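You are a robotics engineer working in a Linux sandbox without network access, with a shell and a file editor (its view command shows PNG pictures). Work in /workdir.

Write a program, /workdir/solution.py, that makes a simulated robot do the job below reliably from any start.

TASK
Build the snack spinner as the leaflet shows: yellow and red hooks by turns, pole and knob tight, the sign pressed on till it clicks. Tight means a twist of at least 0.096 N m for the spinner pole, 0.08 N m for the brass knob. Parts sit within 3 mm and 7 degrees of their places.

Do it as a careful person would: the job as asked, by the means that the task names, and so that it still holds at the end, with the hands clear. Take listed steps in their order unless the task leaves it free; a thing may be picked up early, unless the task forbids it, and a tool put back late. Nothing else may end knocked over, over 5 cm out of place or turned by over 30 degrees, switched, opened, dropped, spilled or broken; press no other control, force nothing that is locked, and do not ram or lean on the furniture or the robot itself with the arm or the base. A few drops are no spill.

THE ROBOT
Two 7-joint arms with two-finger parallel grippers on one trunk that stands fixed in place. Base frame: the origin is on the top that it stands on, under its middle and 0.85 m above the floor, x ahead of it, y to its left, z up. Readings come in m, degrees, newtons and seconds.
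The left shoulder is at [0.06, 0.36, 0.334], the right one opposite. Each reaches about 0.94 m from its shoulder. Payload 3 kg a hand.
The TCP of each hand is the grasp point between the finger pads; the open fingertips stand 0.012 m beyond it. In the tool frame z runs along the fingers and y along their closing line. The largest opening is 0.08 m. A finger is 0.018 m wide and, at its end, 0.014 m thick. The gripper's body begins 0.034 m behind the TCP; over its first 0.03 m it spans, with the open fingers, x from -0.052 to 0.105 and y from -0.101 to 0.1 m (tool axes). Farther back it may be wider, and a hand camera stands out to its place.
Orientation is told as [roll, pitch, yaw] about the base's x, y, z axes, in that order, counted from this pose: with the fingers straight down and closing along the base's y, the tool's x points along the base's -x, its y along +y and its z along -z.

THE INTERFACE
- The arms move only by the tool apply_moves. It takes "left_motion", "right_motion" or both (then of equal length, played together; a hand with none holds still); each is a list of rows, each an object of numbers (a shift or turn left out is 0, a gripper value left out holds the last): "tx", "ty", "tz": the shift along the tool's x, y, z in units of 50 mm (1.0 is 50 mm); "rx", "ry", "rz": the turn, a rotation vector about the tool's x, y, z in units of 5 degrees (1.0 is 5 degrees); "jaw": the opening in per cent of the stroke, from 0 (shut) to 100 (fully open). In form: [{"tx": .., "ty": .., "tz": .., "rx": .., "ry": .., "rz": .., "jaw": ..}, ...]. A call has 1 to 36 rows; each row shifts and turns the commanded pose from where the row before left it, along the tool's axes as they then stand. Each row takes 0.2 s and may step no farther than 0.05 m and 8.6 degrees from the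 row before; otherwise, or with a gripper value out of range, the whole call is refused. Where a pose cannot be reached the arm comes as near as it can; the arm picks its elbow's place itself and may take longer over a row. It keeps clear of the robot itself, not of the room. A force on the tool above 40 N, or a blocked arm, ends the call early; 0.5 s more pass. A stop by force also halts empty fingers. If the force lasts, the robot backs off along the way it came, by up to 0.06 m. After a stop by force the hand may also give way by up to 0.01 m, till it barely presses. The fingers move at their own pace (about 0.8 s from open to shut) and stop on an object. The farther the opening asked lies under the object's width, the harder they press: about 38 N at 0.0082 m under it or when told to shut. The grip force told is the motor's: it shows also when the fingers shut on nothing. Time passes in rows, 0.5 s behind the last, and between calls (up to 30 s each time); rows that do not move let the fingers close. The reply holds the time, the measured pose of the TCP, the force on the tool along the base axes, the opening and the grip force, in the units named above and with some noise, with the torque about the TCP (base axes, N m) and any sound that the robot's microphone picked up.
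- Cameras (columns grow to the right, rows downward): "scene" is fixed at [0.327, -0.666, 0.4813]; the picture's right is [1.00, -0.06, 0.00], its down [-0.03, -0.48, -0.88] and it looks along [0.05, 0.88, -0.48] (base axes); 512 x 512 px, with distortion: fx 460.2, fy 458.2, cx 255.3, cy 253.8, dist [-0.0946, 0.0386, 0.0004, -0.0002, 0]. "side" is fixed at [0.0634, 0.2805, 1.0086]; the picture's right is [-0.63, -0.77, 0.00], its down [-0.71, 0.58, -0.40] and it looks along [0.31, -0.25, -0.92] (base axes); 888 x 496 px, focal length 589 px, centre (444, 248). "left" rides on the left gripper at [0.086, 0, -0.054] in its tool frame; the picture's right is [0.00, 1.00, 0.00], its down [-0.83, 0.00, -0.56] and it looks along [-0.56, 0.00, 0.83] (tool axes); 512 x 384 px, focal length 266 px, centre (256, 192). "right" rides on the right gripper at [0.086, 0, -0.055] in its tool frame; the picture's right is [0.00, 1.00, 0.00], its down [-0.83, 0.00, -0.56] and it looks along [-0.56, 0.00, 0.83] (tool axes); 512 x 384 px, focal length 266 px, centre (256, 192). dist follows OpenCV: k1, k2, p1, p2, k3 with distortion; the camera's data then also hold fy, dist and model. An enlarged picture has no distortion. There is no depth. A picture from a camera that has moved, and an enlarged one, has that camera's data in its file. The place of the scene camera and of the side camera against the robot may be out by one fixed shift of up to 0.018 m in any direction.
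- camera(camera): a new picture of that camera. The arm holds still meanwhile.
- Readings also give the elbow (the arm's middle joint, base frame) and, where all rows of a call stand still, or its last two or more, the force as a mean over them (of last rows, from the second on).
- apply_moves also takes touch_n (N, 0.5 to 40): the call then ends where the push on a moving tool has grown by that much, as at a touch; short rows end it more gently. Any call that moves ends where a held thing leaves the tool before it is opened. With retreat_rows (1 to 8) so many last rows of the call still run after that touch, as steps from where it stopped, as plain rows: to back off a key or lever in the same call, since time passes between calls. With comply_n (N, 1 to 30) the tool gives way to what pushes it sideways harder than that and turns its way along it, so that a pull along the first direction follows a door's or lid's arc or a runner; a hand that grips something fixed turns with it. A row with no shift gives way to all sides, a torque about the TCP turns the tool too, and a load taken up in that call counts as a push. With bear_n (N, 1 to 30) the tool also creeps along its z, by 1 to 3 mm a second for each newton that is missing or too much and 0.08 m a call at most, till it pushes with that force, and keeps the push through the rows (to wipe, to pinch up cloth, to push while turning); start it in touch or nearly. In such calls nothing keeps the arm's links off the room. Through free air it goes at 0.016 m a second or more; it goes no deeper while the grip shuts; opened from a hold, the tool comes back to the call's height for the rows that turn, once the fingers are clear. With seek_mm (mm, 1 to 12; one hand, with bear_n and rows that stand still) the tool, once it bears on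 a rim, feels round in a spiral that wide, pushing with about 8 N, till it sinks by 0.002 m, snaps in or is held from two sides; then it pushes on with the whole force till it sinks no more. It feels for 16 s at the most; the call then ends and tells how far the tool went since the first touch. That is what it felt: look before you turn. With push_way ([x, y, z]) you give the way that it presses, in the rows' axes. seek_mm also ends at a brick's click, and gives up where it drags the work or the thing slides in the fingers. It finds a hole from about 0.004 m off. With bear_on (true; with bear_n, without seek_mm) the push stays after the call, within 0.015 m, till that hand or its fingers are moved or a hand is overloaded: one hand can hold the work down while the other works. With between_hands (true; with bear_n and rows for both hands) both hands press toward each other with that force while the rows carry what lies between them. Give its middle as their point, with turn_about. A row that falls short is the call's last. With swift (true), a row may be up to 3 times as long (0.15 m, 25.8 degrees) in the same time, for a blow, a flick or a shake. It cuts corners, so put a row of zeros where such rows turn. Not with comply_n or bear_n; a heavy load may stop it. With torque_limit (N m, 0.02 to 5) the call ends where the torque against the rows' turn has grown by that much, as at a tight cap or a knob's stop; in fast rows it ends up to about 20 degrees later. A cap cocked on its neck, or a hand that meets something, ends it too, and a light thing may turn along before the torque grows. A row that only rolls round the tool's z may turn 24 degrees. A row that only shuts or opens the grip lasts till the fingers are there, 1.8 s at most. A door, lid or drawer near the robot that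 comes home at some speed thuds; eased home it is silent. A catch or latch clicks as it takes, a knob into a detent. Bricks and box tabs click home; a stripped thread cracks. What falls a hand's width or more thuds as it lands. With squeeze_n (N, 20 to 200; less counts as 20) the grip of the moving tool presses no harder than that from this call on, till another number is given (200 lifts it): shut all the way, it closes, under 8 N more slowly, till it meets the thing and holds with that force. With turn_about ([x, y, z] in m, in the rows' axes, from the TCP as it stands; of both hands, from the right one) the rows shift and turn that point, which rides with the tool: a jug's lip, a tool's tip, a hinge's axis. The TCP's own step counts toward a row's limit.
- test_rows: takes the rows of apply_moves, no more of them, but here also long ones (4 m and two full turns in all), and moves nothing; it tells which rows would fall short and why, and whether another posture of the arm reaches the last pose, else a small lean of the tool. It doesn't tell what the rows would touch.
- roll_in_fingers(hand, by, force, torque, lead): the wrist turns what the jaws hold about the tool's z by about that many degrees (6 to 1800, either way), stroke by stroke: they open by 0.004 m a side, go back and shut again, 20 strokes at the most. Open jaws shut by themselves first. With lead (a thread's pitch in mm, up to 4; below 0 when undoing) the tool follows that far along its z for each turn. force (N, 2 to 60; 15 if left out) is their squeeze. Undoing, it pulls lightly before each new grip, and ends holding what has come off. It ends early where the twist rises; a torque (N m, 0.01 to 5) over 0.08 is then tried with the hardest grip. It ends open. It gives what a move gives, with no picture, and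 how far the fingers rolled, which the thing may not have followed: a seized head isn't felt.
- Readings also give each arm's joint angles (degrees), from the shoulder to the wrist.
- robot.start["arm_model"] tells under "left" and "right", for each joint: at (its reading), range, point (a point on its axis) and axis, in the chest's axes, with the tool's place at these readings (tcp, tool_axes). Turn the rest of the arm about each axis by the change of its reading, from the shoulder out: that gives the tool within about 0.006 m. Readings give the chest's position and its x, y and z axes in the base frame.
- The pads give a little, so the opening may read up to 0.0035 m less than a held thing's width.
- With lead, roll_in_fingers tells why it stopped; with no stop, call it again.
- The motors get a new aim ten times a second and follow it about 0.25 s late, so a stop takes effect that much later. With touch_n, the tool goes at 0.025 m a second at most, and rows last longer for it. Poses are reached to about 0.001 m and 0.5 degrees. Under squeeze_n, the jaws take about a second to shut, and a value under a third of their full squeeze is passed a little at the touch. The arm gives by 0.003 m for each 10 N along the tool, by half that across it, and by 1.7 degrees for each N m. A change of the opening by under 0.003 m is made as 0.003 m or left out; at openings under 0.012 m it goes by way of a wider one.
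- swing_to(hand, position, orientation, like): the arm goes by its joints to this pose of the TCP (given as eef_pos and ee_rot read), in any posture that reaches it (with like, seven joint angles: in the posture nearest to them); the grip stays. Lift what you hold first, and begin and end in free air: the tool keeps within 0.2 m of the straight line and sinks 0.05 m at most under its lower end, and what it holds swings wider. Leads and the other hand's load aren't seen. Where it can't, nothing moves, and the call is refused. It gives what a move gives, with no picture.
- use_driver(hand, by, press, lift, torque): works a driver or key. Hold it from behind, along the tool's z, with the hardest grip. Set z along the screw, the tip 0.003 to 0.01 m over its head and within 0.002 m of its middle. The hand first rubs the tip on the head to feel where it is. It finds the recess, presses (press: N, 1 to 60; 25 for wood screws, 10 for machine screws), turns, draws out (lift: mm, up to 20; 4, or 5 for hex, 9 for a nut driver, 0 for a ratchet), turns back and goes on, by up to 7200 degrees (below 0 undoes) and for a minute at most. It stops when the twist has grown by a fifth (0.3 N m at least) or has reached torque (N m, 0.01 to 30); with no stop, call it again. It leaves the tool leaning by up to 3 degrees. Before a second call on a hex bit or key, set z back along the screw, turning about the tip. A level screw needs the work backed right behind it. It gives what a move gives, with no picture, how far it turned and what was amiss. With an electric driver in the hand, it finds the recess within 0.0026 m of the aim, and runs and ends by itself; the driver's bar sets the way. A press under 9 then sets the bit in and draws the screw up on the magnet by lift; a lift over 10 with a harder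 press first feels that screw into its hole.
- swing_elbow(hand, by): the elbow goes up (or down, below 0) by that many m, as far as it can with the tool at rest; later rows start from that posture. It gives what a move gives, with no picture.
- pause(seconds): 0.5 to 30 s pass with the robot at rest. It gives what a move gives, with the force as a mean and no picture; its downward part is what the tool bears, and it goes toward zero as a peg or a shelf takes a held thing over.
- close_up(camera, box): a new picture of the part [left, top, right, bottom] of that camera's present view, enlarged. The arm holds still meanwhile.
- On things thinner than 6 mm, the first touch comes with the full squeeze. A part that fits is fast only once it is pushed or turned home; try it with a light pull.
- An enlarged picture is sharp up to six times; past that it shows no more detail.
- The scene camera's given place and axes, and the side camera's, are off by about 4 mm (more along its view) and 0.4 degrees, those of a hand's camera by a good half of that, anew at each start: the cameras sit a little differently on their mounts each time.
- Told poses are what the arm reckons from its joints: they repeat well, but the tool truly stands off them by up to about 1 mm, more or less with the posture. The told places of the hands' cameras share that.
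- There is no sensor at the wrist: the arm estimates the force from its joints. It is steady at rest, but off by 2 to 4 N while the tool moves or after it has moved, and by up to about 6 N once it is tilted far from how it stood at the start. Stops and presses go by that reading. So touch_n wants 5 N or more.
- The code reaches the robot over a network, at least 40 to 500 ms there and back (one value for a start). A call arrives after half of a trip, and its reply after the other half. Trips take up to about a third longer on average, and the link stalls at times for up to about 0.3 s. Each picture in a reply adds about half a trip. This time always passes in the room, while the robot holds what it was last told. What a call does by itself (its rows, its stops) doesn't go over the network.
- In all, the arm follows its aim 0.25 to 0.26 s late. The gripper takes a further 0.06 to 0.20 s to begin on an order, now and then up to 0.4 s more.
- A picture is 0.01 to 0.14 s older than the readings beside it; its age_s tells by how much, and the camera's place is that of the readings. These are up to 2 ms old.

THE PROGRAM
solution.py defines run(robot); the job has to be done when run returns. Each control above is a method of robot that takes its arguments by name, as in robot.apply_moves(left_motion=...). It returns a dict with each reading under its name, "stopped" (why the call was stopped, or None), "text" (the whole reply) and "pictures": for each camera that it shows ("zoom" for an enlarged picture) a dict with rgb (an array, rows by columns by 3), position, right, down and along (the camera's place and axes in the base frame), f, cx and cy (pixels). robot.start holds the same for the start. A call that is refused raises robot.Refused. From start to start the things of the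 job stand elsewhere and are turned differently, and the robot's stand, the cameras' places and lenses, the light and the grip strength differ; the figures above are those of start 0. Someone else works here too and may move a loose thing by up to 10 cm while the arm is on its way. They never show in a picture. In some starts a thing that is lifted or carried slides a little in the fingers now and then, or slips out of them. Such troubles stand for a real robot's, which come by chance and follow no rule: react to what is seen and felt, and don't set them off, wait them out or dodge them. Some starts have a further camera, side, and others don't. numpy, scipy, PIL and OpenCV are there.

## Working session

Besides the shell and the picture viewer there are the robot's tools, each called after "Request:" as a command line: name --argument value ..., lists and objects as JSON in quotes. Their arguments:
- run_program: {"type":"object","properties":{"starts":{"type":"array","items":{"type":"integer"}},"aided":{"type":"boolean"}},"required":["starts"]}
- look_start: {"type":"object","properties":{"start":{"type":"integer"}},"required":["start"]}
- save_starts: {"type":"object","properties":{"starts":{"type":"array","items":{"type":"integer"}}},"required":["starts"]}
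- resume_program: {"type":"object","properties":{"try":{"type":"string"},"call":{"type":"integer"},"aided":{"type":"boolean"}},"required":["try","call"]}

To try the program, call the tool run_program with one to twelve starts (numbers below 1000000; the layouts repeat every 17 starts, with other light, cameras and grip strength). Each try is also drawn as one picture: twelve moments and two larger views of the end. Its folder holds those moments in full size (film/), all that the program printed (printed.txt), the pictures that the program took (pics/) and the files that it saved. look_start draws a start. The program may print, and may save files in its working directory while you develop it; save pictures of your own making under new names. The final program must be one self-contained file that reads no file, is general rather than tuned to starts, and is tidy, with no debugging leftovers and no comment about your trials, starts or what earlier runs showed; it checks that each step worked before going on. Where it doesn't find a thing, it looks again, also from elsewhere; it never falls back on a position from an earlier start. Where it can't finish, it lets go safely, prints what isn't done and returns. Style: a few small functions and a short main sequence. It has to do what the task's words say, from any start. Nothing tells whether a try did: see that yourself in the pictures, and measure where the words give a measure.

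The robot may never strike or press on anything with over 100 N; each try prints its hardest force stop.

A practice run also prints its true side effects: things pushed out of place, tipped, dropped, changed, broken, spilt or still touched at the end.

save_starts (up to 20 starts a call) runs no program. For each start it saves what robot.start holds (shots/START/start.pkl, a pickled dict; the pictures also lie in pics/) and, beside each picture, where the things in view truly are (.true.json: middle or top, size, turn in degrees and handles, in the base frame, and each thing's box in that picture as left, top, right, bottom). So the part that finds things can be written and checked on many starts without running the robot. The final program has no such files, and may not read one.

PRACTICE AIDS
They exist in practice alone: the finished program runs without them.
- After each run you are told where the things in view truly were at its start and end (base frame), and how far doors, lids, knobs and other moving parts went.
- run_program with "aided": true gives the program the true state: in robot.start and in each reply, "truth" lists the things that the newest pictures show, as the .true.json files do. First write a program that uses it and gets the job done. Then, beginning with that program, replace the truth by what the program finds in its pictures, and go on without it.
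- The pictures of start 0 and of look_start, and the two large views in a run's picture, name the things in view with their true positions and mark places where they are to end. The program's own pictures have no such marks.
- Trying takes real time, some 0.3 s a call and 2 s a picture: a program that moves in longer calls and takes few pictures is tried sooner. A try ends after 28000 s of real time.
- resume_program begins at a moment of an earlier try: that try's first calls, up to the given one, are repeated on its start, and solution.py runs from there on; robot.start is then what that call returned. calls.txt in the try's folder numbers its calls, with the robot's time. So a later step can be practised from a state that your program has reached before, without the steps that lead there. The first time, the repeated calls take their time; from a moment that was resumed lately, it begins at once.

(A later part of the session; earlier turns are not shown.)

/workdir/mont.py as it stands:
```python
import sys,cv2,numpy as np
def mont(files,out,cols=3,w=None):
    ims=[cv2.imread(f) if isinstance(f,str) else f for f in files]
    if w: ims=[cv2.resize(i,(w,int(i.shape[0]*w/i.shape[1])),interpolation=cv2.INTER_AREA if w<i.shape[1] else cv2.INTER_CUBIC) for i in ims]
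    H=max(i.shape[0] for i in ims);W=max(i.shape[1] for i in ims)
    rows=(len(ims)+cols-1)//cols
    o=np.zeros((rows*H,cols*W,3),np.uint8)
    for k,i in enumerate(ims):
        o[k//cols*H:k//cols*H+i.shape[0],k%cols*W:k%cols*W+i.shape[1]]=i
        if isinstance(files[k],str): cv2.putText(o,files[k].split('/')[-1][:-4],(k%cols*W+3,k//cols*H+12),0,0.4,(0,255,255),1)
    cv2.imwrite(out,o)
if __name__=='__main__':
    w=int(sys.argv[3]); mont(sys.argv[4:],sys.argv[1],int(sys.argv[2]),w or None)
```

```bash
cd /workdir && cat fin/3.py
```

```text
# ---------------------------------------------------------------- the parts

FOOT = Shape([rod(84.8, 0, 8.5), rod(4, 22, 33.8), rod(3, 33.8, 36)])
DOME = [rod(84.8, 0, 10.5), rod(81.5, 0, 13.3), rod(73, 0, 15.3), rod(60, 0, 22)]  # the foot as the fingers meet it
POLE = Shape([rod(12.6, 0, 22.5), rod(8, 22.5, 145), rod(13.9, 145, 150), rod(5, 150, 182), rod(3, 182, 191.5)])
RING = Shape([rod(13, 0.6, 7.4), rod(12.4, 0, 8)], [rod(5.5, 0, 8)])
HUB = Shape([rod(29, 0, 22)],
            [rod(5.45, 0, 22)] + [bar((15, 23), (-4, 4), (22, 22), turn(Z, a)) for a in range(0, 360, 60)])
KNOB = Shape([rod(12.6, 0, 28.8), rod(3.2, 28.8, 39.4), rod(2.2, 39.4, 40.4)], [rod(3, 0, 0), rod(12.65, 13.6, 13.6)])
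HOOK = Shape([bar((-3.6, 46), (-3.7, 3.7), (0, 15.7)),
              bar((-3.7, 3.7), (-3.7, 3.7), (-12.6, 0)), bar((-2.6, 2.6), (-2.6, 2.6), (-15, -14.5)),
              rod(1.6, 46, 94, shift(z=0.008) @ turn(Y, 90)), rod(1.6, 0, 14.1, shift(0.094, 0, 0.008) @ turn(Y, 45))])
SIGN = Shape([bar((-44, 44), (-2.95, 2.95), (14.5, 64)), rod(7.5, 0, 14.5)])
SIGN_PEG = shift(0.09, 0)
PEGS = [SIGN_PEG, shift(0.03, -0.045), shift(0, 0.025), shift(-0.08, 0.035), shift(-0.08, -0.035)]
PART_BOARD = Shape([bar((-125, 125), (-75, 75), (0, 10))] + [rod(3.5, 10, 21, at) for at in PEGS])
HOOK_BOARD = Shape([bar((-30, 140), (-125, 125), (-21, 0))])
LEAFLET = Shape([bar((0, 0), (-210, 210), (0, 297), turn(Y, 28))])
LEAFLET_STAND = [bar((-3, 200), (-215, 215), (0, 300), turn(Y, 28))]

RED, YELLOW, GREEN, TEAL, GLASS = (-12, 12), (30, 55), (120, 155), (160, 195), (70, 170)  # ranges of hue
FINE, ALL_ROUND, COARSE = (np.arange(0, 360, step) for step in (4, 15, 45))


def lying(level, yaws=(0,), tilt=0, axis=Y):
    """Ways to lie on the table: tilted about an axis, turned by the yaws, the main solid's middle so many mm up."""
    return [shift(z=level * MM) @ turn(Z, yaw) @ turn(axis, tilt) for yaw in yaws]


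def grips(height, tilts, at=np.eye(4)):
    """Tool poses from above with the fingertips that many mm over a place on the part, each with its cost."""
    levels = [height * MM + 0.008 * np.cos(a) + 0.009 * abs(np.sin(a)) for a in np.radians(tilts)]
    return [(at @ shift(z=level) @ DOWN @ turn(Y, tilt) @ shift(z=-0.004), abs(tilt) / 40)
            for level, tilt in zip(levels, tilts)]


def knob_grip(tilt, height, back):
    """A tool pose on the knob with its cost. Slanted fingers can take it lying and set it on upright."""
    cost = abs(abs(tilt) - 60) / 60 + 0.3 * (back - 6)
    return shift(z=height * MM) @ DOWN @ turn(Y, tilt) @ shift(z=-back * MM), cost


# For each part its width in mm and the grips on it: as a rule, and when it has fallen over.
POLE_GRASPS = [(10, grips(153, [0])),
               (16, [grip for side in (90, -90) for grip in grips(-10, [0], shift(z=0.07) @ turn(Y, side))])]
RING_GRASPS = [(26, grips(1.5, [0, 15, -15, 30, 45]))]
HUB_GRASPS = [(58, grips(4, [0, 15, -15, 30])),
              (58, grips(-16, [0, 30, -45, 45], turn(Y, 180)))]
KNOB_GRASPS = [(26, [knob_grip(side * tilt, height, back) for side in (1, -1) for tilt, height, back in
                     ((0, 12, 6), (45, 16, 6), (60, 16, 6), (75, 16, 6), (90, 16, 6), (90, 13, 9))])]
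SIGN_GRASPS = [(6, grips(42, [0, 15, -15])),
               (15, grips(-6, [0, -15], shift(z=0.003) @ turn(Z, 90) @ turn(Y, -90)))]
HOOK_GRASPS = [(7.8, [grip for side in (0, 180)
                      for grip in grips(2.5, [0, 15, -15, 30, -30], shift(0.017) @ turn(Z, side))]),
               (7.8, [grip for side in (90, -90)
                      for grip in grips(-2.7, [-15], shift(z=-0.011) @ turn(Z, side) @ turn(Y, -90))])]


class Part:
    """A thing on the table. Its frame has z up as it sits on the spinner, and its origin at its base."""

    def __init__(self, name, shape, rests=(), falls=(), hues=None, grasps=(), spins=ALL_ROUND, depth=0.0):
        self.name, self.shape, self.hues, self.grasps = name, shape, hues, grasps
        self.mark = shape.solids[0][0][:3, 3]  # the middle of its main solid
        self.rests = [T @ shift(*-self.mark) for T in rests]  # the ways it may lie
        self.falls = [T @ shift(*-self.mark) for T in falls]  # further ways, once it has been dropped
        self.spins, self.is_round = turn(Z, spins), len(spins) > 2  # the turns that leave it the same to the fingers
        self.depth = depth * MM  # how far it goes down from its first touch to its seat
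        tilt = np.degrees(0.003 / shape.radius)
        self.play = (0.005, 0.005, 0.005, tilt, tilt, tilt) if grasps else (0.005, 0.005, 0.0005, 0.02, 0.02, tilt)
        self.base, self.place = None, None  # what it sits on, if it moves with that, and its pose there
        self.dropped, self.fallen = False, False

    @property
    def pose(self):
        """Where it is in the base frame; None while it is in a hand or has yet to be found."""
        if self.base is None:
            return self.place
        return None if self.base.pose is None else self.base.pose @ self.place

    @pose.setter
    def pose(self, T):
        self.place = T if self.base is None else inv(self.base.pose) @ T

    @property
    def solids(self):
        return [] if self.pose is None else placed(self.pose, self.shape.solids)

    @property
    def lies(self):
        return self.rests + self.falls if self.dropped else self.rests

    @property
    def width(self):
        return self.grasps[self.fallen][0] * MM

    @property
    def holds(self):
        return self.grasps[self.fallen][1]

    def sweep(self, T):
        """A ball that takes in the part, however it may lie at the place of that pose."""
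        points = carry(np.array(self.lies), self.shape.points).reshape(-1, 3) + carry(T, [self.mark]) * [1, 1, 0]
        return (points.min(0) + points.max(0)) / 2, np.ptp(points, axis=0).max() / 2 + 0.012


# The table, the wall behind it, the height that the arms keep under, and the robot's mast with its foot.
LIMITS = [box((-1, 1), (-2, 2), (-1, 0)), box((0.68, 1), (-2, 2), (0, 2)), box((0.12, 1), (-2, 2), (0.9, 2)),
          box((-0.4, 0.02), (-0.03, 0.03), (0, 1)), box((-0.3, 0.05), (-0.05, 0.05), (0, 0.12))]
OVER_TABLE, BESIDE_TABLE = box((0.15, 1), (-1, 1), (0, 0.3)), box((0.19, 1), (0.52, 1), (0, 2))


class Cell:
    """The robot and what it knows of the things around it."""

    def __init__(self, robot):
        self.robot, self.readings, self.sounds = robot, dict(robot.start), []
        self.arms = [Arm(self, "right"), Arm(self, "left")]
        self.leaflet = Part("leaflet", LEAFLET, lying(131, range(-21, 22, 3)))
        self.part_board, self.hook_board = Part("part board", PART_BOARD), Part("hook board", HOOK_BOARD)
        self.foot = Part("spinner foot", FOOT, lying(4.25))
        self.pole = Part("spinner pole", POLE, lying(19), lying(18, FINE, 90), grasps=POLE_GRASPS, depth=9.5)
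        self.ring = Part("bearing ring", RING, lying(9) + lying(10, COARSE, 30), grasps=RING_GRASPS, depth=42)
        self.hub = Part("hub", HUB, [T @ turn(Z, a) for T in lying(19) + lying(19, COARSE, 17) for a in ALL_ROUND[:4]],
                        lying(16, tilt=180) + lying(34, FINE[::2], 90), GREEN, HUB_GRASPS, depth=34)
        self.knob = Part("brass knob", KNOB, lying(19, FINE[::2], 90) + lying(20), [], YELLOW, KNOB_GRASPS, depth=5)
        self.sign = Part("sign", SIGN, lying(47, range(0, 180, 6)), lying(10, FINE, 95, X), TEAL, SIGN_GRASPS,
                         spins=[0, 180], depth=11)
        self.hooks = [Part(f"{colour} hook", HOOK, lying(29, FINE), lying(12, FINE, 90, X) + lying(12, FINE, -90, X),
                           hues, HOOK_GRASPS, spins=[0], depth=15)
                      for colour, hues in (("yellow", YELLOW), ("red", RED)) for _ in range(3)]
        self.parts = [self.foot, self.hub, self.sign, self.knob, *self.hooks, self.pole, self.ring,
                      self.part_board, self.hook_board]
        self.room = []  # what stands round the work
        self.unseen = [OVER_TABLE, BESIDE_TABLE]  # avoided until it has been looked at
        self.slid = 0  # how many cm, at most, the hooks' board has been slid away from the robot

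    def holder(self, part):
        return next((arm for arm in self.arms if arm.held is part), None)

    def loose(self, parts):
        """Those of the parts that are neither on the spinner nor in a hand."""
        return [part for part in parts if part.base is not self.foot and not self.holder(part)]

    def hooks_on(self, base):
        return [hook for hook in self.hooks if hook.base is base]

    def spinner(self, but=None):
        """The foot and all that is on it, as one part."""
        shapes = [FOOT] + [p.shape.moved(p.place) for p in self.parts if p.base is self.foot and p is not but]
        whole = Part("spinner", Shape([solid for shape in shapes for solid in shape.solids],
                                      [hole for shape in shapes for hole in shape.holes]))
        whole.pose = self.foot.pose
        return whole

    def screens(self, but=()):
        return [solid for part in self.parts if part not in but for solid in part.solids]

    def obstacles(self, but=()):
        dome = [] if self.foot.pose is None else placed(self.foot.pose, DOME)
        return LIMITS + self.unseen + self.room + dome + self.screens(but)


# ---------------------------------------------------------------- finding things

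# Places for a hand's camera: x, y, z, the way that it faces and how far it looks up from straight down.
LOOKOUTS = [(0.3, -0.1, 0.48, 0, 8), (0.3, 0.3, 0.48, 0, 8), (0.2, 0.05, 0.58, 0, 30), (0.5, -0.1, 0.48, 180, 20),
            (0.35, 0.2, 0.48, -90, 20), (0.33, -0.3, 0.48, 90, 20), (0.2, 0.15, 0.58, 0, 30), (0.2, -0.15, 0.48, 0, 0)]
STANDING = (0.003, 0.003, 0.0005, 0.4, 0.4, 5)  # the play of a part that stands level on something


def scan(part, view, screens):
    """The likeliest poses of the part on the table, judged from a whole picture."""
    step = max(0.0025, part.shape.solids[0][1].max() / 18)
    spots = np.stack(np.meshgrid(np.arange(0.05, 0.66, step), np.arange(-0.45, 0.65, step), [0.025]), -1).reshape(-1, 3)
    spots = spots[view.shows(spots)]
    spots = spots[~hidden(spots, view.eye[:3, 3], view.screens + screens)] * [1, 1, 0]
    tint = cv2.GaussianBlur(view.coloured(part.hues) * 1.0, (0, 0), 4) if part.hues else np.ones(view.size[::-1])
    bare, poses, scores = View(view.picture, view.eye, []), [np.zeros((0, 4, 4))], [[]]
    for rest in part.lies:
        likely = spots[view.shows(spots[:, None] + carry(rest, [part.shape.low, part.shape.high, part.mark])).all(1)]
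        columns, rows = view.project(likely + carry(rest, [part.mark])).round().astype(int).T
        weights, tiles = tint[rows, columns], np.floor(likely / (40 * step)) @ (1, 100, 0)
        for tile in np.unique(tiles[weights > 0.2]):
            chosen = (tiles == tile) & (weights > 0.2)
            near = rest + np.pad(likely[chosen, :, None], ((0, 0), (0, 1), (3, 0)))
            score = np.sqrt(weights[chosen]) * support(part.shape, near.mean(0), [bare], near, 0.6 + 200 * step)
            poses.append(near[np.argsort(-score)[:300]])
            scores.append(-np.sort(-score)[:300])
    return likeliest(np.concatenate(poses), np.concatenate(scores), 14, [part.mark], min(0.03, part.shape.radius))


def overlap(part, T, view):
    """How well the part at that pose covers a patch of its colour, from 0 to 1."""
    tint, eye = view.coloured(part.hues)[::3, ::3], view.eye[:3, 3]
    pixels = 3 * np.stack(np.indices(tint.shape)[::-1], -1).reshape(-1, 2)
    inside = hidden(eye + 2 * view.rays(pixels), eye, placed(T, part.shape.solids)).reshape(tint.shape)
    near = cv2.dilate(inside.astype(np.uint8), np.ones((21, 21))) > 0
    return (tint & inside).sum() / (1 + (inside | tint & near).sum())


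def recognise(part, guess, view, screens):
    """Try all the ways that the part may lie near the guess; give the best merit and its pose."""
    def merit(T, quality):
        plain = 0.8 if T[Z, Z] < -0.9 else 1  # upside down, a part has fewer edges to show and fits more easily
        colour = 0.4 + overlap(part, T, view) if part.hues else 1
        return quality * plain * colour * part.shape.exposed(T, view, screens) ** 2

    spot = shift(*carry(guess, [part.mark])[0, :2])
    step = 4 * norm(view.eye[:3, 3] - spot[:3, 3]) / view.f
    moves, guesses = grid((5 * step, 5 * step, 0), step), [guess] + [spot @ rest for rest in part.lies]
    found = fits(part.shape, guesses, [view], lambda T: moves @ T, part.play, screens)
    return max(((merit(T, quality), T) for T, quality in found), key=lambda f: f[0])


def look_for(cell, arm, view, wanted):
    """Zoom in on the likely places for these parts, which look alike, and give a pose to those that are found."""
    def best(least):
        poses = np.array(taken + [T for merit, T in found if merit > least]).reshape(-1, 4, 4)
        merits = np.array([9] * len(taken) + [merit for merit, _ in found if merit > least])
        return likeliest(poses, merits, len(taken + wanted), [part.mark], 0.015)[len(taken):]

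    part, screens, found = max(wanted, key=lambda twin: twin.dropped), cell.room + cell.screens(), []
    taken = [twin.pose for twin in cell.parts if twin.name == part.name and twin.pose is not None]
    for guess in scan(part, view, cell.room):
        found.append(recognise(part, guess, arm.picture(*part.sweep(guess)), screens))
        if len(best(0.5)) == len(wanted):
            break
    for twin, T in zip(wanted, sorted(best(0.35), key=lambda T: (T[Z, Z] > 0.5, T[X, 3]))):
        twin.pose, twin.fallen = T, bool(twin.falls and T[Z, Z] < 0.5)


def overviews(cell, first=0):
    """Pictures of the table from one lookout after the other, each with the arm that took it."""
    for x, y, z, yaw, pitch in LOOKOUTS[first:] + LOOKOUTS[:first]:
        arm = cell.arms[y > 0.1]
        arm.other.park()
        if not arm.held:
            arm.jaws(0)
        try:
            arm.go([[shift(x, y, z) @ turn(Z, yaw) @ DOWN @ turn(Y, -pitch) @ turn(Z, 90) @ inv(CAMERA)]])
        except Trouble:
            continue
        yield arm, arm.picture()


def survey(cell, parts, first=0):
    """Look over the table until these parts are found; give the arm that looked last."""
    for part in parts:
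        part.base = part.place = None
    for arm, view in overviews(cell, first):
        for _, twins in itertools.groupby([part for part in parts if part.pose is None], lambda part: part.name):
            look_for(cell, arm, view, list(twins))
        if all(part.pose is not None for part in parts):
            return arm
    raise Trouble("not found: " + ", ".join(part.name for part in parts if part.pose is None))


def find_bottles(cell):
    """The space taken by the green bottles on the right and by what stands beyond them, as a list of solids."""
    for _, view in overviews(cell, first=2):
        green = view.coloured(GLASS, 0.15)
        count, patches = cv2.connectedComponents(cv2.dilate(green.astype(np.uint8), np.ones((7, 7))))
        large = np.bincount(patches[green], minlength=count) > 0.02 * green.size
        y = view.on_table(np.argwhere(green & large[patches])[:, ::-1])[:, Y]
        if (y < -0.1).any():
            belly = np.percentile(y[y < -0.1], 99.9) + 0.008
            return [box((0.2, 1), (-1, belly), (0, 0.28))]
    return []


def find_parts(cell):
    """Find the loose parts, and by the sign on its peg their board."""
    parts, sign = cell.loose([cell.hub, cell.sign, cell.knob, cell.pole, cell.ring]), cell.sign
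    if parts:
        survey(cell, parts)
    if sign in parts and sign.pose[Z, Z] > 0.98:
        boards = shift(*sign.pose[:2, 3]) @ turn(Z, heading(sign.pose[:3, X]) + np.array([90, -90])) @ inv(SIGN_PEG)
        near = cell.pole if cell.part_board.pose is None else cell.part_board
        cell.part_board.pose = min(boards, key=lambda T: norm((T - near.pose)[:2, 3]))


def find_hooks(cell):
    """Find the loose hooks, and by them their board."""
    hooks, board = cell.loose(cell.hooks), cell.hook_board
    if hooks:
        survey(cell, hooks, first=1)
    racked = [hook for hook in hooks if not hook.fallen]
    if racked:
        x, y, _ = np.median([hook.pose[:3, 3] for hook in racked], 0)
        row = shift(x, y, -HOOK_BOARD.low[Z]) @ turn(Z, heading(sum(hook.pose[:3, X] for hook in racked)))
        board.pose = row if racked == cell.hooks else row @ shift(y=(inv(row) @ board.pose)[Y, 3])
    for hook in racked:
        hook.base, hook.pose = board, hook.pose


def look_round(cell):
    """Set up the cameras, then find the parts and what stands round them."""
    for arm in cell.arms:
        arm.move(shift(*np.minimum(0, (0.5, 0.36) - arm.tool[:2, 3])) @ arm.tool)  # away from the wall and the rack
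        if not arm.calibrate():
            arm.park()
            if not arm.calibrate():
                raise Trouble(f"the {arm.name} camera does not show its fingers")
    survey(cell, [cell.leaflet], first=2)
    cell.room = find_bottles(cell) + placed(cell.leaflet.pose, LEAFLET_STAND)
    survey(cell, [cell.foot])
    find_parts(cell)
    find_hooks(cell)
    cell.room.append(box((0.19, 1), (cell.hook_board.pose[Y, 3] + 0.118, 1), (0, 2)))  # the rack beside the table
    cell.unseen = []


def locate(part, views, guesses, screens, reach, yaws=(0,)):
    """Find the part anew near one of the guesses, each a pose with its play. A level stand is preferred."""
    found = []
    for T, play in guesses:
        near = (grid(reach, 0.001)[:, None] @ T @ turn(Z, yaws)).reshape(-1, 4, 4)
        found.append((*best_fit(part.shape, T, views, near, play, screens), play))
    T, quality, _ = max(found, key=lambda f: f[1] + 0.07 * (f[2] is STANDING))
    if quality < 0.22:
        part.base = part.place = None
        raise Trouble(f"the {part.name} is not where it was")
    part.pose = T


def locate_spinner(cell, views, but=None, yaw=30, reach=0.008):
    """Find the spinner anew, leaving one part out. Only the hub shows how it is turned."""
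    spinner = cell.spinner(but)
    if not cell.hub.base or but is cell.hub:
        yaw = 0.001
    guess = spinner.pose, (0.003, 0.003, 0.0007, 0.1, 0.1, yaw)
    try:
        locate(spinner, views, [guess], but.solids if but else [], (reach, reach, 0), np.arange(-yaw, yaw, 3))
    finally:
        cell.foot.pose = spinner.pose


def levelled(part):
    return shift(*carry(part.pose, [part.mark])[0]) @ turn(Z, heading(part.pose[:3, X])) @ shift(*-part.mark)


def rested(cell, part, T, eye=(0.3, 0.1, 9)):
    """That pose of the part, drawn along the line of sight until it just stands on the table or a board."""
    points = carry(T, [point for point in part.shape.points if point[Z] > -0.0001])  # without a hook's peg
    ground = np.zeros(len(points))
    for at, half, _ in cell.part_board.solids[:1] + cell.hook_board.solids:
        ground[(abs(carry(inv(at), points)) < half - 0.004)[:, :2].all(1)] = at[Z, 3] + half[Z]
    sunk, sight = (ground - points[:, Z]).max(), eye - T[:3, 3]
    return shift(*sight / sight[Z] * sunk) @ T if sunk > -0.006 else T


def likely_pose(cell, part):
    """The part's pose, with a slight tilt and a small error of height taken out."""
    return rested(cell, part, levelled(part) if part.pose[Z, Z] > 0.98 else part.pose)


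def look_closely(cell, part, views, reach):
    """Find the part anew, standing level or as it was thought to lie."""
    guesses = [] if part.base else [(part.pose, part.play)]
    if part.pose[Z, Z] > 0.7:
        guesses.append((rested(cell, part, levelled(part)), STANDING))
    yaws = (0,) if part.is_round else np.arange(-10, 11)
    locate(part, views, guesses, cell.screens([part]), (reach, reach, 0), yaws)
    part.pose = rested(cell, part, part.pose, views[-1].eye[:3, 3])


def measure_grip(arm):
    """Find how the held part really lies in the fingers."""
    T, shape = arm.tool @ arm.grip, arm.held.shape.moved(arm.grip)
    views = [arm.picture(*ball, load_screens=False) for ball in (arm.held.shape.extent(T), (T[:3, 3], 0.025))]
    pitches = np.arange(-12, 12, np.degrees(0.0006 / shape.radius))
    slides = (grid((0.007, 0, 0.009), 0.001)[:, None] @ turn(Y, pitches)).reshape(-1, 4, 4)
    firm = fit(shape, arm.tool, views, (0.0003, 0.0003, 0.0005, 0.5, 0.8, 1))
    slid = best_fit(shape, arm.tool, views, arm.tool @ slides, (0.002, 0.0003, 0.003, 0.5, 3, 1))
    tool, quality = slid if slid[1] > firm[1] + 0.1 else firm
    if quality < 0.2:
        raise Trouble(f"the {arm.held.name} does not show between the fingers")
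    arm.grip = inv(arm.tool) @ tool @ arm.grip


def check_seat(cell, arm, part):
    """Look whether the part sits where it should on the spinner."""
    seat, (middle, radius) = part.place, part.shape.extent(part.pose)
    views = [arm.picture(middle, radius + 0.02), arm.picture(part.pose[:3, 3], 0.035)]
    locate_spinner(cell, views, part)
    guess = part.pose, (0.001, 0.001, 0.01, 0.7, 0.7, 5)
    locate(part, views, [guess], cell.screens([part]), (0.001, 0.001, part.depth))
    away, sight = (part.pose - cell.foot.pose @ seat)[:3, 3], unit((part.pose - views[0].eye)[:3, 3])
    if norm(np.cross(away, sight)) > 0.002 and max(norm(away[:2]), away[Z]) > 0.003:
        raise Trouble(f"the {part.name} is not seated")
    part.place[:3, 3] = seat[:3, 3]
```

```bash
cd /workdir && cat fin/1.py
```

```text
"""Build the snack spinner: pole, bearing ring, hub, brass knob, yellow and red hooks by turns, and the sign.

Each part is modelled by a few boxes and cylinders, and is found by fitting their edges to pictures from the hands'
cameras. Poses are 4 x 4 matrices; lengths are in metres unless millimetres are named, angles in degrees.
The main sequence is run(), at the end of the file.
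"""
import itertools
import re

import cv2
import numpy as np
from numpy.linalg import inv, norm
from scipy.spatial.transform import Rotation

X, Y, Z = 0, 1, 2
MM = 0.001
RANDOM = np.random.default_rng(0)


class Trouble(Exception):
    """A step did not work out."""


# ---------------------------------------------------------------- poses

def shift(x=0.0, y=0.0, z=0.0):
    T = np.eye(4)
    T[:3, 3] = x, y, z
    return T


def turn(axis, degrees):
    """A turn about a coordinate axis; an array of angles gives a stack of poses."""
    a = np.radians(degrees)
    i, j = (axis + 1) % 3, (axis + 2) % 3
    T = np.zeros(np.shape(a) + (4, 4)) + np.eye(4)
    T[..., i, i] = T[..., j, j] = np.cos(a)
    T[..., j, i], T[..., i, j] = np.sin(a), -np.sin(a)
    return T


def pose(position, rotvec):
    T = shift(*position)
    T[:3, :3] = Rotation.from_rotvec(rotvec).as_matrix()
    return T


def rotvec_of(T):
    return Rotation.from_matrix(T[:3, :3]).as_rotvec()


def above(T, height):
    return shift(z=height) @ T


def differ(a, b, distance, degrees):
    change = inv(a) @ b
    return norm(change[:3, 3]) > distance or np.degrees(norm(rotvec_of(change))) > degrees


def between(a, b, count):
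    """So many evenly spaced poses that lead on from a and end at b."""
    change = inv(a) @ b
    return [a @ pose(change[:3, 3] * s, rotvec_of(change) * s) for s in np.linspace(0, 1, count + 1)[1:]]


def grid(reach, step):
    """Shifts up to that far along x, y and z."""
    axes = [np.arange(-round(r / s), round(r / s) + 1) * s for r, s in np.broadcast(reach, step)]
    return np.array([shift(*p) for p in itertools.product(*axes)])


def carry(T, points):
    """Points moved by a pose, or by each of a stack of poses."""
    return np.asarray(points) @ np.swapaxes(T[..., :3, :3], -1, -2) + T[..., None, :3, 3]


def unit(v):
    return v / (norm(v, axis=-1, keepdims=True) + 1e-12)


def heading(v):
    return np.degrees(np.arctan2(v[Y], v[X]))


# ---------------------------------------------------------------- solids: (pose, half sizes, whether round)

def box(xs, ys, zs, at=np.eye(4)):
    low, high = np.array([xs, ys, zs], float).T
    return at @ shift(*(low + high) / 2), (high - low) / 2, False


def bar(xs, ys, zs, at=np.eye(4)):
    """A box given in millimetres."""
    return box(*np.array([xs, ys, zs]) * MM, at)


def rod(radius, z0, z1, at=np.eye(4)):
    """A cylinder along z, given in millimetres."""
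    return at @ shift(z=(z0 + z1) / 2 * MM), np.array([radius, radius, (z1 - z0) / 2]) * MM, True


def placed(T, solids):
    return [(T @ at, half, is_round) for at, half, is_round in solids]


def balls_around(solids):
    """Balls (x, y, z, radius) strung along the longest side of each solid."""
    balls = []
    for at, half, _ in solids:
        long, radius = half.argmax(), np.sort(half)[1]
        reach = half[long] - radius
        for s in np.linspace(-reach, reach, int(2 * reach / 0.02) + 2):
            balls.append((*(at[:3, 3] + s * at[:3, long]), radius))
    return balls


def moved_balls(T, balls):
    balls = np.asarray(balls, float)
    centres = carry(T, balls[:, :3])
    return np.concatenate([centres, np.broadcast_to(balls[:, 3:], centres.shape[:-1] + (1,))], -1)


def ball_gap(a, b):
    """The least gap between two sets of balls."""
    squares = (a[..., :, None, :3] ** 2).sum(-1) + (b[..., None, :, :3] ** 2).sum(-1)
    squares = squares - 2 * a[..., :3] @ np.swapaxes(b[..., :3], -1, -2)
    return (np.sqrt(abs(squares)) - a[..., :, None, 3] - b[..., None, :, 3]).min((-1, -2))


def gaps_to(balls, solids):
    """The gap between a set of balls and each of the solids."""
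    at, half, is_round = map(np.array, zip(*solids))
    back, half, centres = (a.astype(np.float32) for a in (inv(at), half, balls[..., :3]))
    x, y, z = (abs(centres @ back[:, k, :3].T + back[:, k, 3]) for k in (X, Y, Z))
    sides = [p - h for p, h in zip((np.where(is_round, np.hypot(x, y), x), y, z), half.T)]
    sides[Y] = np.where(is_round, sides[X], sides[Y])
    x, y, z = (np.maximum(side, 0) for side in sides)
    outside = np.sqrt(x * x + y * y * ~is_round + z * z)
    return (outside + np.minimum(np.maximum.reduce(sides), 0) - balls[..., 3:]).min(-2)


def crowding(gaps, wanted):
    """A cost for gaps that are narrower than wanted; it is prohibitive where there is no gap."""
    return (np.maximum(0, 1 - gaps / wanted) ** 2).sum(-1) + 99 * (gaps.min(-1) <= 0)


def passage(points, eye, solid, growth):
    """Where the ways from the points to the eye enter and leave a solid, as shares of their length."""
    at, half, is_round = solid
    half = half + growth
    p = (points - at[:3, 3]) @ at[:3, :3]
    d = (eye - points) @ at[:3, :3] + 1e-12
    low, high = np.sort([(-half - p) / d, (half - p) / d], 0)
    enter, leave = np.maximum(low.max(1), 0), np.minimum(high.min(1), 1)
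    if is_round:
        a, b = (d[:, :2] ** 2).sum(1), (p[:, :2] * d[:, :2]).sum(1)
        root = np.sqrt(np.maximum(b * b - a * ((p[:, :2] ** 2).sum(1) - half[0] ** 2), 0))
        enter, leave = np.maximum(enter, (-b - root) / a), np.minimum(leave, (-b + root) / a)
    return enter, leave


def hidden(points, eye, solids):
    """Which points lie behind one of the solids, seen from the eye."""
    behind = np.zeros(len(points), bool)
    for solid in solids:
        behind |= np.less(*passage(points, eye, solid, -0.0001))
    return behind


def line(a, b, spacing):
    """Points along a straight edge, each followed by the edge's direction."""
    a, b = np.array(a, float), np.array(b, float)
    count = int(norm(b - a) / spacing)
    return np.c_[a + np.outer((np.arange(count) + 0.5) / max(count, 1), b - a), np.tile(unit(b - a), (count, 1))]


def edges_of(solid, eye, spacing):
    """Points on the rims, corners and outline of a solid, each followed by its edge's direction."""
    at, half, is_round = solid
    if is_round:
        radius, _, height = half
        a = np.linspace(0, 2 * np.pi, int(2 * np.pi * radius / spacing) + 6, endpoint=False)
        edges = [np.c_[radius * np.cos(a), radius * np.sin(a), z + 0 * a, -np.sin(a), np.cos(a), 0 * a]
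                 for z in {-height, height}]
        x, y, _ = carry(inv(at), [eye])[0]
        for side in (-1, 1) if np.hypot(x, y) > radius else ():
            b = np.arctan2(y, x) + side * np.arccos(radius / np.hypot(x, y))
            edges.append(line(*[(radius * np.cos(b), radius * np.sin(b), z) for z in (-height, height)], spacing))
    else:
        corners = sorted(set(itertools.product(*zip(-half, half))))
        edges = [line(a, b, spacing) for a, b in itertools.combinations(corners, 2)
                 if np.count_nonzero(np.subtract(a, b)) == 1]
    edges = np.concatenate(edges)
    return np.c_[carry(at, edges[:, :3]), edges[:, 3:] @ at[:3, :3].T]


class Shape:
    """The form of a part: its solids, and the holes and marks on them."""

    def __init__(self, solids, holes=()):
        self.solids, self.holes = list(solids), list(holes)
        body = self.solids or self.holes
        corners = np.concatenate([carry(at, [half, -half]) for at, half, _ in body])
        self.low, self.high = corners.min(0), corners.max(0)
        self.middle, self.radius = (self.low + self.high) / 2, (self.high - self.low).max() / 2
        self.points = np.concatenate([edges_of(solid, np.zeros(3), self.radius / 10)[:, :3] for solid in body])

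    def moved(self, T):
        return Shape(placed(T, self.solids), placed(T, self.holes))

    def extent(self, T):
        """The middle of the part at that pose, and a radius that takes it in with room to spare."""
        return carry(T, [self.middle])[0], self.radius + 0.012

    def exposed(self, T, view, screens):
        """How well the view can show the part: 1 if all of it is in the picture and little behind the screens."""
        points = carry(T, self.points)
        free = np.mean(~hidden(points, view.eye[:3, 3], view.screens + screens))
        return np.mean(view.shows(points)) * min(1, free / 0.7)

    def outline(self, T, view, screens=()):
        """Points on the edges that the view shows, each followed by its edge's direction, in the part's frame."""
        eye = carry(inv(T), [view.eye[:3, 3]])[0]
        spacing = max(0.0003, 5 * norm(eye - self.middle) / view.f)
        edges = [edges_of(solid, eye, spacing) for solid in self.solids]
        exits = [edge[:, :3] for edge in edges]
        for hole in self.holes:
            edges.append(edges_of(hole, eye, spacing))
            inside = edges[-1][:, :3]
            exits.append(inside + passage(inside, eye, hole, 0.00001)[1][:, None] * (eye - inside))
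        edges, exits = np.concatenate(edges), np.concatenate(exits)
        covered = hidden(exits, eye, self.solids + placed(inv(T), view.screens + list(screens)))
        return edges[view.shows(carry(T, edges[:, :3])) & ~covered]


# ---------------------------------------------------------------- pictures

NUDGES = np.array([pose(v[:3], v[3:]) for v in np.eye(6) * 1e-6])  # for the slopes of a fit


def told_eye(picture):
    """The pose of a picture's camera: x to the right, y down and z ahead."""
    eye = shift(*picture["position"])
    eye[:3, :3] = Rotation.from_matrix(np.transpose([picture[k] for k in ("right", "down", "along")])).as_matrix()
    return eye


class View:
    """A picture, the pose of the camera that took it, and the robot's own solids that screen things from it."""

    def __init__(self, picture, eye, screens):
        self.picture, self.rgb = picture, picture["rgb"]
        self.eye, self.screens, self.blurred = eye, screens, {}
        self.f, self.centre = picture["f"], np.array([picture["cx"], picture["cy"]]) - 0.5
        self.size = np.array(self.rgb.shape[1::-1])

    def project(self, points):
        p = (points - self.eye[:3, 3]) @ self.eye[:3, :3]
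        return self.centre + self.f * p[..., :2] / np.maximum(p[..., 2:], 1e-4)

    def shows(self, points):
        pixels = self.project(points)
        return ((pixels > 4) & (pixels < self.size - 4)).all(-1)

    def trace(self, T, edges):
        """Where the edges of a part at that pose lie in the picture, and their normals there."""
        pixels = self.project(carry(T, edges[:, :3]))
        along = unit(self.project(carry(T, edges[:, :3] + 1e-4 * edges[:, 3:])) - pixels)
        return pixels, along[..., ::-1] * [1, -1]

    def rays(self, pixels):
        flat = (np.asarray(pixels, float) - self.centre) / self.f
        return unit(np.concatenate([flat, np.ones(flat.shape[:-1] + (1,))], -1)) @ self.eye[:3, :3].T

    def on_table(self, pixels):
        rays = self.rays(pixels)
        return self.eye[:3, 3] - rays * self.eye[Z, 3] / np.minimum(rays[..., 2:], -1e-3)

    def sample(self, pixels, blur):
        """The blurred colours at these pixels, on a scale that evens out the grain."""
        if blur not in self.blurred:
            self.blurred[blur] = cv2.GaussianBlur(np.sqrt(self.rgb.astype(np.float32) + 8) * 16, (0, 0), blur)
        columns, rows = np.moveaxis(pixels.astype(np.float32), -1, 0)
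        return cv2.remap(self.blurred[blur], columns, rows, cv2.INTER_LINEAR, borderMode=cv2.BORDER_REPLICATE)

    def coloured(self, hues, saturation=0.3):
        """The pixels with a hue in that range, once the colour cast is taken out."""
        rgb = cv2.GaussianBlur(self.rgb.astype(np.float32), (0, 0), 1) + 4
        hsv = cv2.cvtColor(rgb / np.median(rgb / rgb.mean(-1, keepdims=True), (0, 1)), cv2.COLOR_RGB2HSV)
        return ((hsv[..., 0] - hues[0]) % 360 < hues[1] - hues[0]) & (hsv[..., 1] > saturation)


def rarity(normals):
    """Weights under which the short ends of a long part count as much as its sides."""
    return np.minimum(1, 25 / ((normals @ normals.T) ** 16).sum(1))


def find_edges(view, pixels, normals, reach):
    """For each pixel the offset along its normal to the likeliest edge, and how clear that edge is (0 to 1)."""
    steps = np.arange(-reach - 2, reach + 3) * 1.0
    along = normals[:, ::-1] * [1, -1]
    spots = pixels[:, None] + steps[:, None] * normals[:, None]
    profiles = [view.sample(spots + s * along[:, None], 0.9 if reach < 8 else 1.4) for s in (-2, 0, 2)]
    slope = norm(sum(profile[:, 2:] - profile[:, :-2] for profile in profiles), axis=-1) / 6
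    askew = norm(profiles[2] - profiles[0], axis=-1)[:, 2:-2] / 4
    left, middle, right = slope[:, :-2], slope[:, 1:-1], slope[:, 2:]
    clear = middle ** 2 / (middle ** 2 + (1.5 * askew) ** 2 + 2.5 ** 2) * (middle >= left) * (middle >= right)
    best = (clear * middle ** 0.25 * np.exp(-(steps[2:-2] / reach) ** 2)).argmax(1)
    pick = np.arange(len(best)), best
    offset = steps[2:-2][best] + 0.5 * (left - right)[pick] / np.minimum((left - 2 * middle + right)[pick], -1e-6)
    return offset, clear[pick]


def matches(shape, T, view, screens, reach):
    """A row for each point of the outline: its gap to an edge, how clear that is, its weight and its six slopes."""
    edges = shape.outline(T, view, screens)
    if len(edges) == 0:
        return np.zeros((0, 9))
    pixels, normals = view.trace(T, edges)
    slopes = ((view.project(carry(T @ NUDGES, edges[:, :3])) - pixels) * normals).sum(-1).T / 1e-6
    return np.column_stack([*find_edges(view, pixels, normals, reach), rarity(normals), slopes])


def fit(shape, T, views, play, screens=(), prior=None):
    """Refine a part's pose until its edges lie on those in the views.

    play holds how far the part may be from its prior pose: along and about its own x, y and z.
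    The result is the pose and its quality: the share of the edges that were found there.
    """
    prior = T if prior is None else prior
    weight = 1 / np.r_[play[:3], np.radians(play[3:])] ** 2
    for reach in (8, 5, 3, 2, 2):
        rows = np.concatenate([matches(shape, T, view, screens, reach) for view in views])
        if len(rows) < 15:
            return T, 0.0
        (gaps, clears, shares), slopes = rows[:, :3].T, rows[:, 3:]
        away = inv(prior) @ T
        away, step = np.r_[away[:3, 3], rotvec_of(away)], np.zeros(6)
        for scale in reach * np.array([1, 0.6, 0.4, 0.3]):
            trusted = slopes.T * (0.3 * shares * clears / (1 + ((gaps - slopes @ step) / scale) ** 2) ** 2)
            step = np.linalg.solve(trusted @ slopes + np.diag(weight), trusted @ gaps - weight * away)
        T = T @ pose(step[:3], step[3:])
    return T, (clears * np.exp(-(gaps - slopes @ step) ** 2 / 3)) @ shares / (shares.sum() + 10)


def support(shape, T, views, poses, blur, screens=()):
    """For each of the poses, all near T, how much contrast there is along the part's edges."""
    score = np.zeros(len(poses))
    for view in views:
        edges = shape.outline(T, view, screens)
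        if len(edges) == 0:
            continue
        shares = np.cumsum(rarity(view.trace(T, edges)[1]))
        pixels, normals = view.trace(poses, edges[np.unique(np.searchsorted(shares, np.linspace(0, shares[-1], 80)))])
        across, along = (norm(view.sample(pixels + way, blur) - view.sample(pixels - way, blur), axis=-1)
                         for way in (blur * normals, blur * normals[..., ::-1] * [1, -1]))
        score += (across ** 2 / (across ** 2 + (2 * along) ** 2 + 10 ** 2)).sum(1) / (pixels.shape[1] + 5)
    return score


def likeliest(poses, scores, count, marks, apart):
    """The best few of the poses, such that some of the marks lie that far apart between any two."""
    poses, best = poses[np.argsort(-scores)[:3000]], []
    while len(poses) and len(best) < count:
        best.append(poses[0])
        poses = poses[norm(carry(poses, marks) - carry(poses[0], marks), axis=-1).max(1) > apart]
    return best


def fits(shape, guesses, views, moves, play, screens=()):
    """Fit the part from the first guess and from the likeliest of the poses that moves() gives round each guess."""
    poses = [moves(T) for T in guesses]
    scores = [support(shape, T, views, near, 4, screens) for T, near in zip(guesses, poses)]
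    pixel = norm(views[0].eye[:3, 3] - carry(guesses[0], [shape.middle])) / views[0].f
    seeds = likeliest(np.concatenate(poses), np.concatenate(scores), 6, [shape.low, shape.high], 12 * pixel)
    return [fit(shape, T, views, play, screens) for T in guesses[:1] + seeds]


def best_fit(shape, guess, views, poses, play, screens=()):
    """The pose near the guess that fits best, and its quality."""
    def merit(found):
        away = inv(guess) @ found[0]
        return found[1] - 0.03 * np.log1p((np.r_[away[:3, 3], np.degrees(rotvec_of(away))] / play) ** 2).sum()

    return max(fits(shape, [guess], views, lambda _: poses, play, screens), key=merit)
```

```bash
cd /workdir && awk '/checkpoint 4/{p=1} p' runs/071_start132/log.txt | cut -c1-170 | head -110; cat runs/071_start132/printed.txt | head -20
```

```text
== checkpoint 4 yellow hook t 1168.4
guide hook board turn 0.0 x 38.0
grip red hook left [ 20.   6. -22. 159.   8.  15.  81.] t 1193.4
  locate red hook [0.53] [445.61 404.67  21.  ] [-1.29  2.07  0.  ] [ 0.  -0.  -0.3] k95
  locate red hook [0.59] [445.72 405.    20.78] [-0.33  0.12 -0.22] [-0.  -0.2 -0.1] k96
  seen yellow hook 0.44 [315. 364.  23.] k98
  seen yellow hook 0.42 [275. 367.  22.] k99
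  seen yellow hook 0.62 [434. 356.  22.] k100
  seen red hook 0.48 [355. 362.  22.] k101
  seen red hook 0.61 [482. 353.  22.] k102
  seen red hook 0.5 [395. 359.  22.] k103
grip yellow hook right [ 64.  55.  12.  76. -10.  36.  -8.] t 1264.1
  locate yellow hook [0.56] [279.88 418.88  20.9 ] [-1.46  1.48 -0.1 ] [-0.   0.   0.1] k104
  locate yellow hook [0.56] [280.28 417.73  21.03] [0.96 0.47 0.  ] [-0.  -0.  -0.3] k105
  weigh 1.6
  held yellow hook 0.56 [ 1.31 -0.03  2.8 ] [-0.  -1.6  0.3] k107
  locate spinner [0.66] [353.37 150.2   -0.23] [ 0.09 -0.44  0.04] [-0. -0.  0.] k109
  held yellow hook 0.52 [-0.07  0.23 -0.53] [-0.   0.2  0.1] k111
  locate spinner [0.59] [353.56 150.16   0.19] [ 0.17 -0.11  0.42] [-0.  -0.  -0.1] k113
  down 14.6 right t=1321 [387.  133.7 235.4] F [0.1 0.3 3.1] w 6.7 g 30.1 | None
  held yellow hook 0.56 [-0.09  0.   -0.04] [ 0.  -0.1 -0.3] k117
  down -0.4 right t=1340 [388.4 133.3 220.2] F [-0.9  1.2  2.1] w 6.7 g 29.8 | None
  locate spinner [0.63] [353.04 150.96  -0.22] [-0.25  0.92 -0.4 ] [-0.  -0.  -0.1] k119
  locate yellow hook [0.51] [370.42 142.54 202.08] [0.34 0.2  0.23] [-0.1  0.3 -0.3] k121
== checkpoint 5 yellow hook t 1343.5
grip yellow hook left [ -15.   13.   34.  158.  121.  -26. -199.] t 1372.3
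  locate yellow hook [0.56] [319.4  416.33  21.03] [-1.8   1.11  0.03] [ 0.  -0.   0.2] k123
  locate yellow hook [0.58] [319.64 416.01  21.03] [0.3  0.26 0.03] [-0.   0.  -0.2] k124
  weigh -0.9
  held yellow hook 0.65 [0.22 0.01 0.52] [-0.   0.3  0.1] k126
  locate spinner [0.63] [353.72 152.49   0.06] [1.11 1.26 0.28] [ 0.  -0.2 -0. ] k128
  held yellow hook 0.63 [-0.23 -0.3  -0.54] [ 0.3 -0.4 -0.3] k130
  locate spinner [0.62] [353.99 152.63   0.63] [0.3  0.04 0.56] [ 0.  -0.1  0.2] k132
  down 15.4 left t=1439 [321.2 132.6 233.8] F [ 1.1 -2.   2.3] w 6.7 g 30.3 | None
  held yellow hook 0.43 [-2.94 -0.04 -6.89] [ 0.  -5.4 -0.1] k136
  down 22.4 left t=1448 [328.5 136.4 237.5] F [-9.6 -6.9  2.1] w 6.7 g 29.1 | None
  held yellow hook 0.42 [-0.14  0.08 -0.37] [-0.  -0.2  0.2] k138
  down 24.8 left t=1456 [326.3 134.8 239.3] F [-8.3 -7.4  0.1] w 6.7 g 30.0 | None
  held yellow hook 0.41 [0.13 0.08 0.38] [-0.   0.1  0.2] k140
  down 29.5 left t=1463 [329.3 137.5 243.9] F [-9.1 -8.2  0.4] w 6.7 g 29.7 | None
  held yellow hook 0.42 [-0.01  0.13 -0.01] [-0.   0.   0.4] k142
  down 25.6 left t=1476 [324.5 135.  240. ] F [-7.3 -7.9 -0.9] w 6.7 g 30.2 | None
  held yellow hook 0.43 [ 0.01 -0.09  0.04] [ 0.  -0.2 -0.3] k144
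  down 29.2 left t=1483 [325.6 137.3 243.9] F [-5.6 -5.4 -1.6] w 6.7 g 30.5 | None
  held yellow hook 0.41 [-0.06  0.04 -0.17] [0.  0.  0.1] k146
  down 31.0 left t=1492 [328.2 134.3 245.3] F [-6.7 -4.7 -1.7] w 6.7 g 30.0 | None
  held yellow hook 0.43 [ 0.01 -0.05  0.02] [ 0.   0.  -0.2] k148
  down 30.1 left t=1504 [326.9 138.  244.4] F [-8.3 -7.1 -0.2] w 6.7 g 30.0 | None
  held yellow hook 0.4 [0.06 0.02 0.18] [0.  0.  0.1] k150
  down 32.5 left t=1511 [328.9 136.1 247.4] F [-9.3 -5.5 -4.9] w 6.7 g 30.3 | None
  held yellow hook 0.47 [ 0.57  0.01 -0.57] [-0.  14.8  0.3] k152
  down 24.6 left t=1533 [322.8 134.3 234.8] F [-0.3 -1.9  1.1] w 6.7 g 30.5 | None
  held yellow hook 0.38 [ 0.02 -0.01  0.04] [ 0.  -0.  -0.2] k154
  down 24.3 left t=1544 [324.1 132.2 234.5] F [ 1.  -3.3  3.4] w 6.7 g 29.6 | None
  held yellow hook 0.43 [ 0.05 -0.01  0.18] [ 0.  -0.1  0. ] k156
  down 25.9 left t=1553 [325.3 137.4 236.3] F [ -6.5 -10.2  -0.1] w 6.7 g 29.9 | None
  held yellow hook 0.36 [-0.    0.09 -0.  ] [-0.   0.   0.1] k158
  down 27.6 left t=1561 [327.1 134.8 238.1] F [-9.  -2.2 -2.1] w 6.7 g 30.0 | None
  held yellow hook 0.39 [-0.01  0.05 -0.01] [0.  0.  0.3] k160
  down 23.9 left t=1575 [321.4 134.  234.7] F [-0.6 -2.3 -0.2] w 6.7 g 30.1 | None
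  held yellow hook 0.37 [ 0.02 -0.06  0.09] [ 0.1 -0.1 -0.1] k162
  down 8.6 left t=1598 [322.6 130.9 219.2] F [-2.3 -2.1  4.2] w 6.7 g 30.2 | None
  held yellow hook 0.39 [-3.79 -0.19  0.7 ] [ 0.1 13.2  0. ] k164
!! Trouble at the yellow hook: the yellow hook does not go on to the spinner.
!! Trouble at the yellow hook: the left arm finds no way to where it is needed.
!! Trouble at the yellow hook: the left arm finds no way to where it is needed.
!! Trouble at the yellow hook: the left arm finds no way to where it is needed.
!! Trouble at the yellow hook: the left arm finds no way to where it is needed.
!! Stopped: the yellow hook could not be fitted. Not done: yellow hook, yellow hook, red hook, red hook, red hook, sign.
!! The hands are not clear: the left arm finds no way to where it is needed.
Trouble at the yellow hook: the yellow hook does not go on to the spinner.
Trouble at the yellow hook: the left arm finds no way to where it is needed.
Trouble at the yellow hook: the left arm finds no way to where it is needed.
Trouble at the yellow hook: the left arm finds no way to where it is needed.
Trouble at the yellow hook: the left arm finds no way to where it is needed.
Stopped: the yellow hook could not be fitted. Not done: yellow hook, yellow hook, red hook, red hook, red hook, sign.
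The hands are not clear: the left arm finds no way to where it is needed.
```

```bash
cd /workdir/runs/071_start132 && python3 ../../mont.py /tmp/m.jpg 4 480 k126.jpg k127.jpg k128.jpg k129.jpg k130.jpg k131.jpg k134.jpg k135.jpg k136.jpg k137.jpg k138.jpg k139.jpg; ls . | head -5; ls pics | wc -l
```

```text
calls.txt
film
film.png
k000.jpg
k001.jpg
348
```

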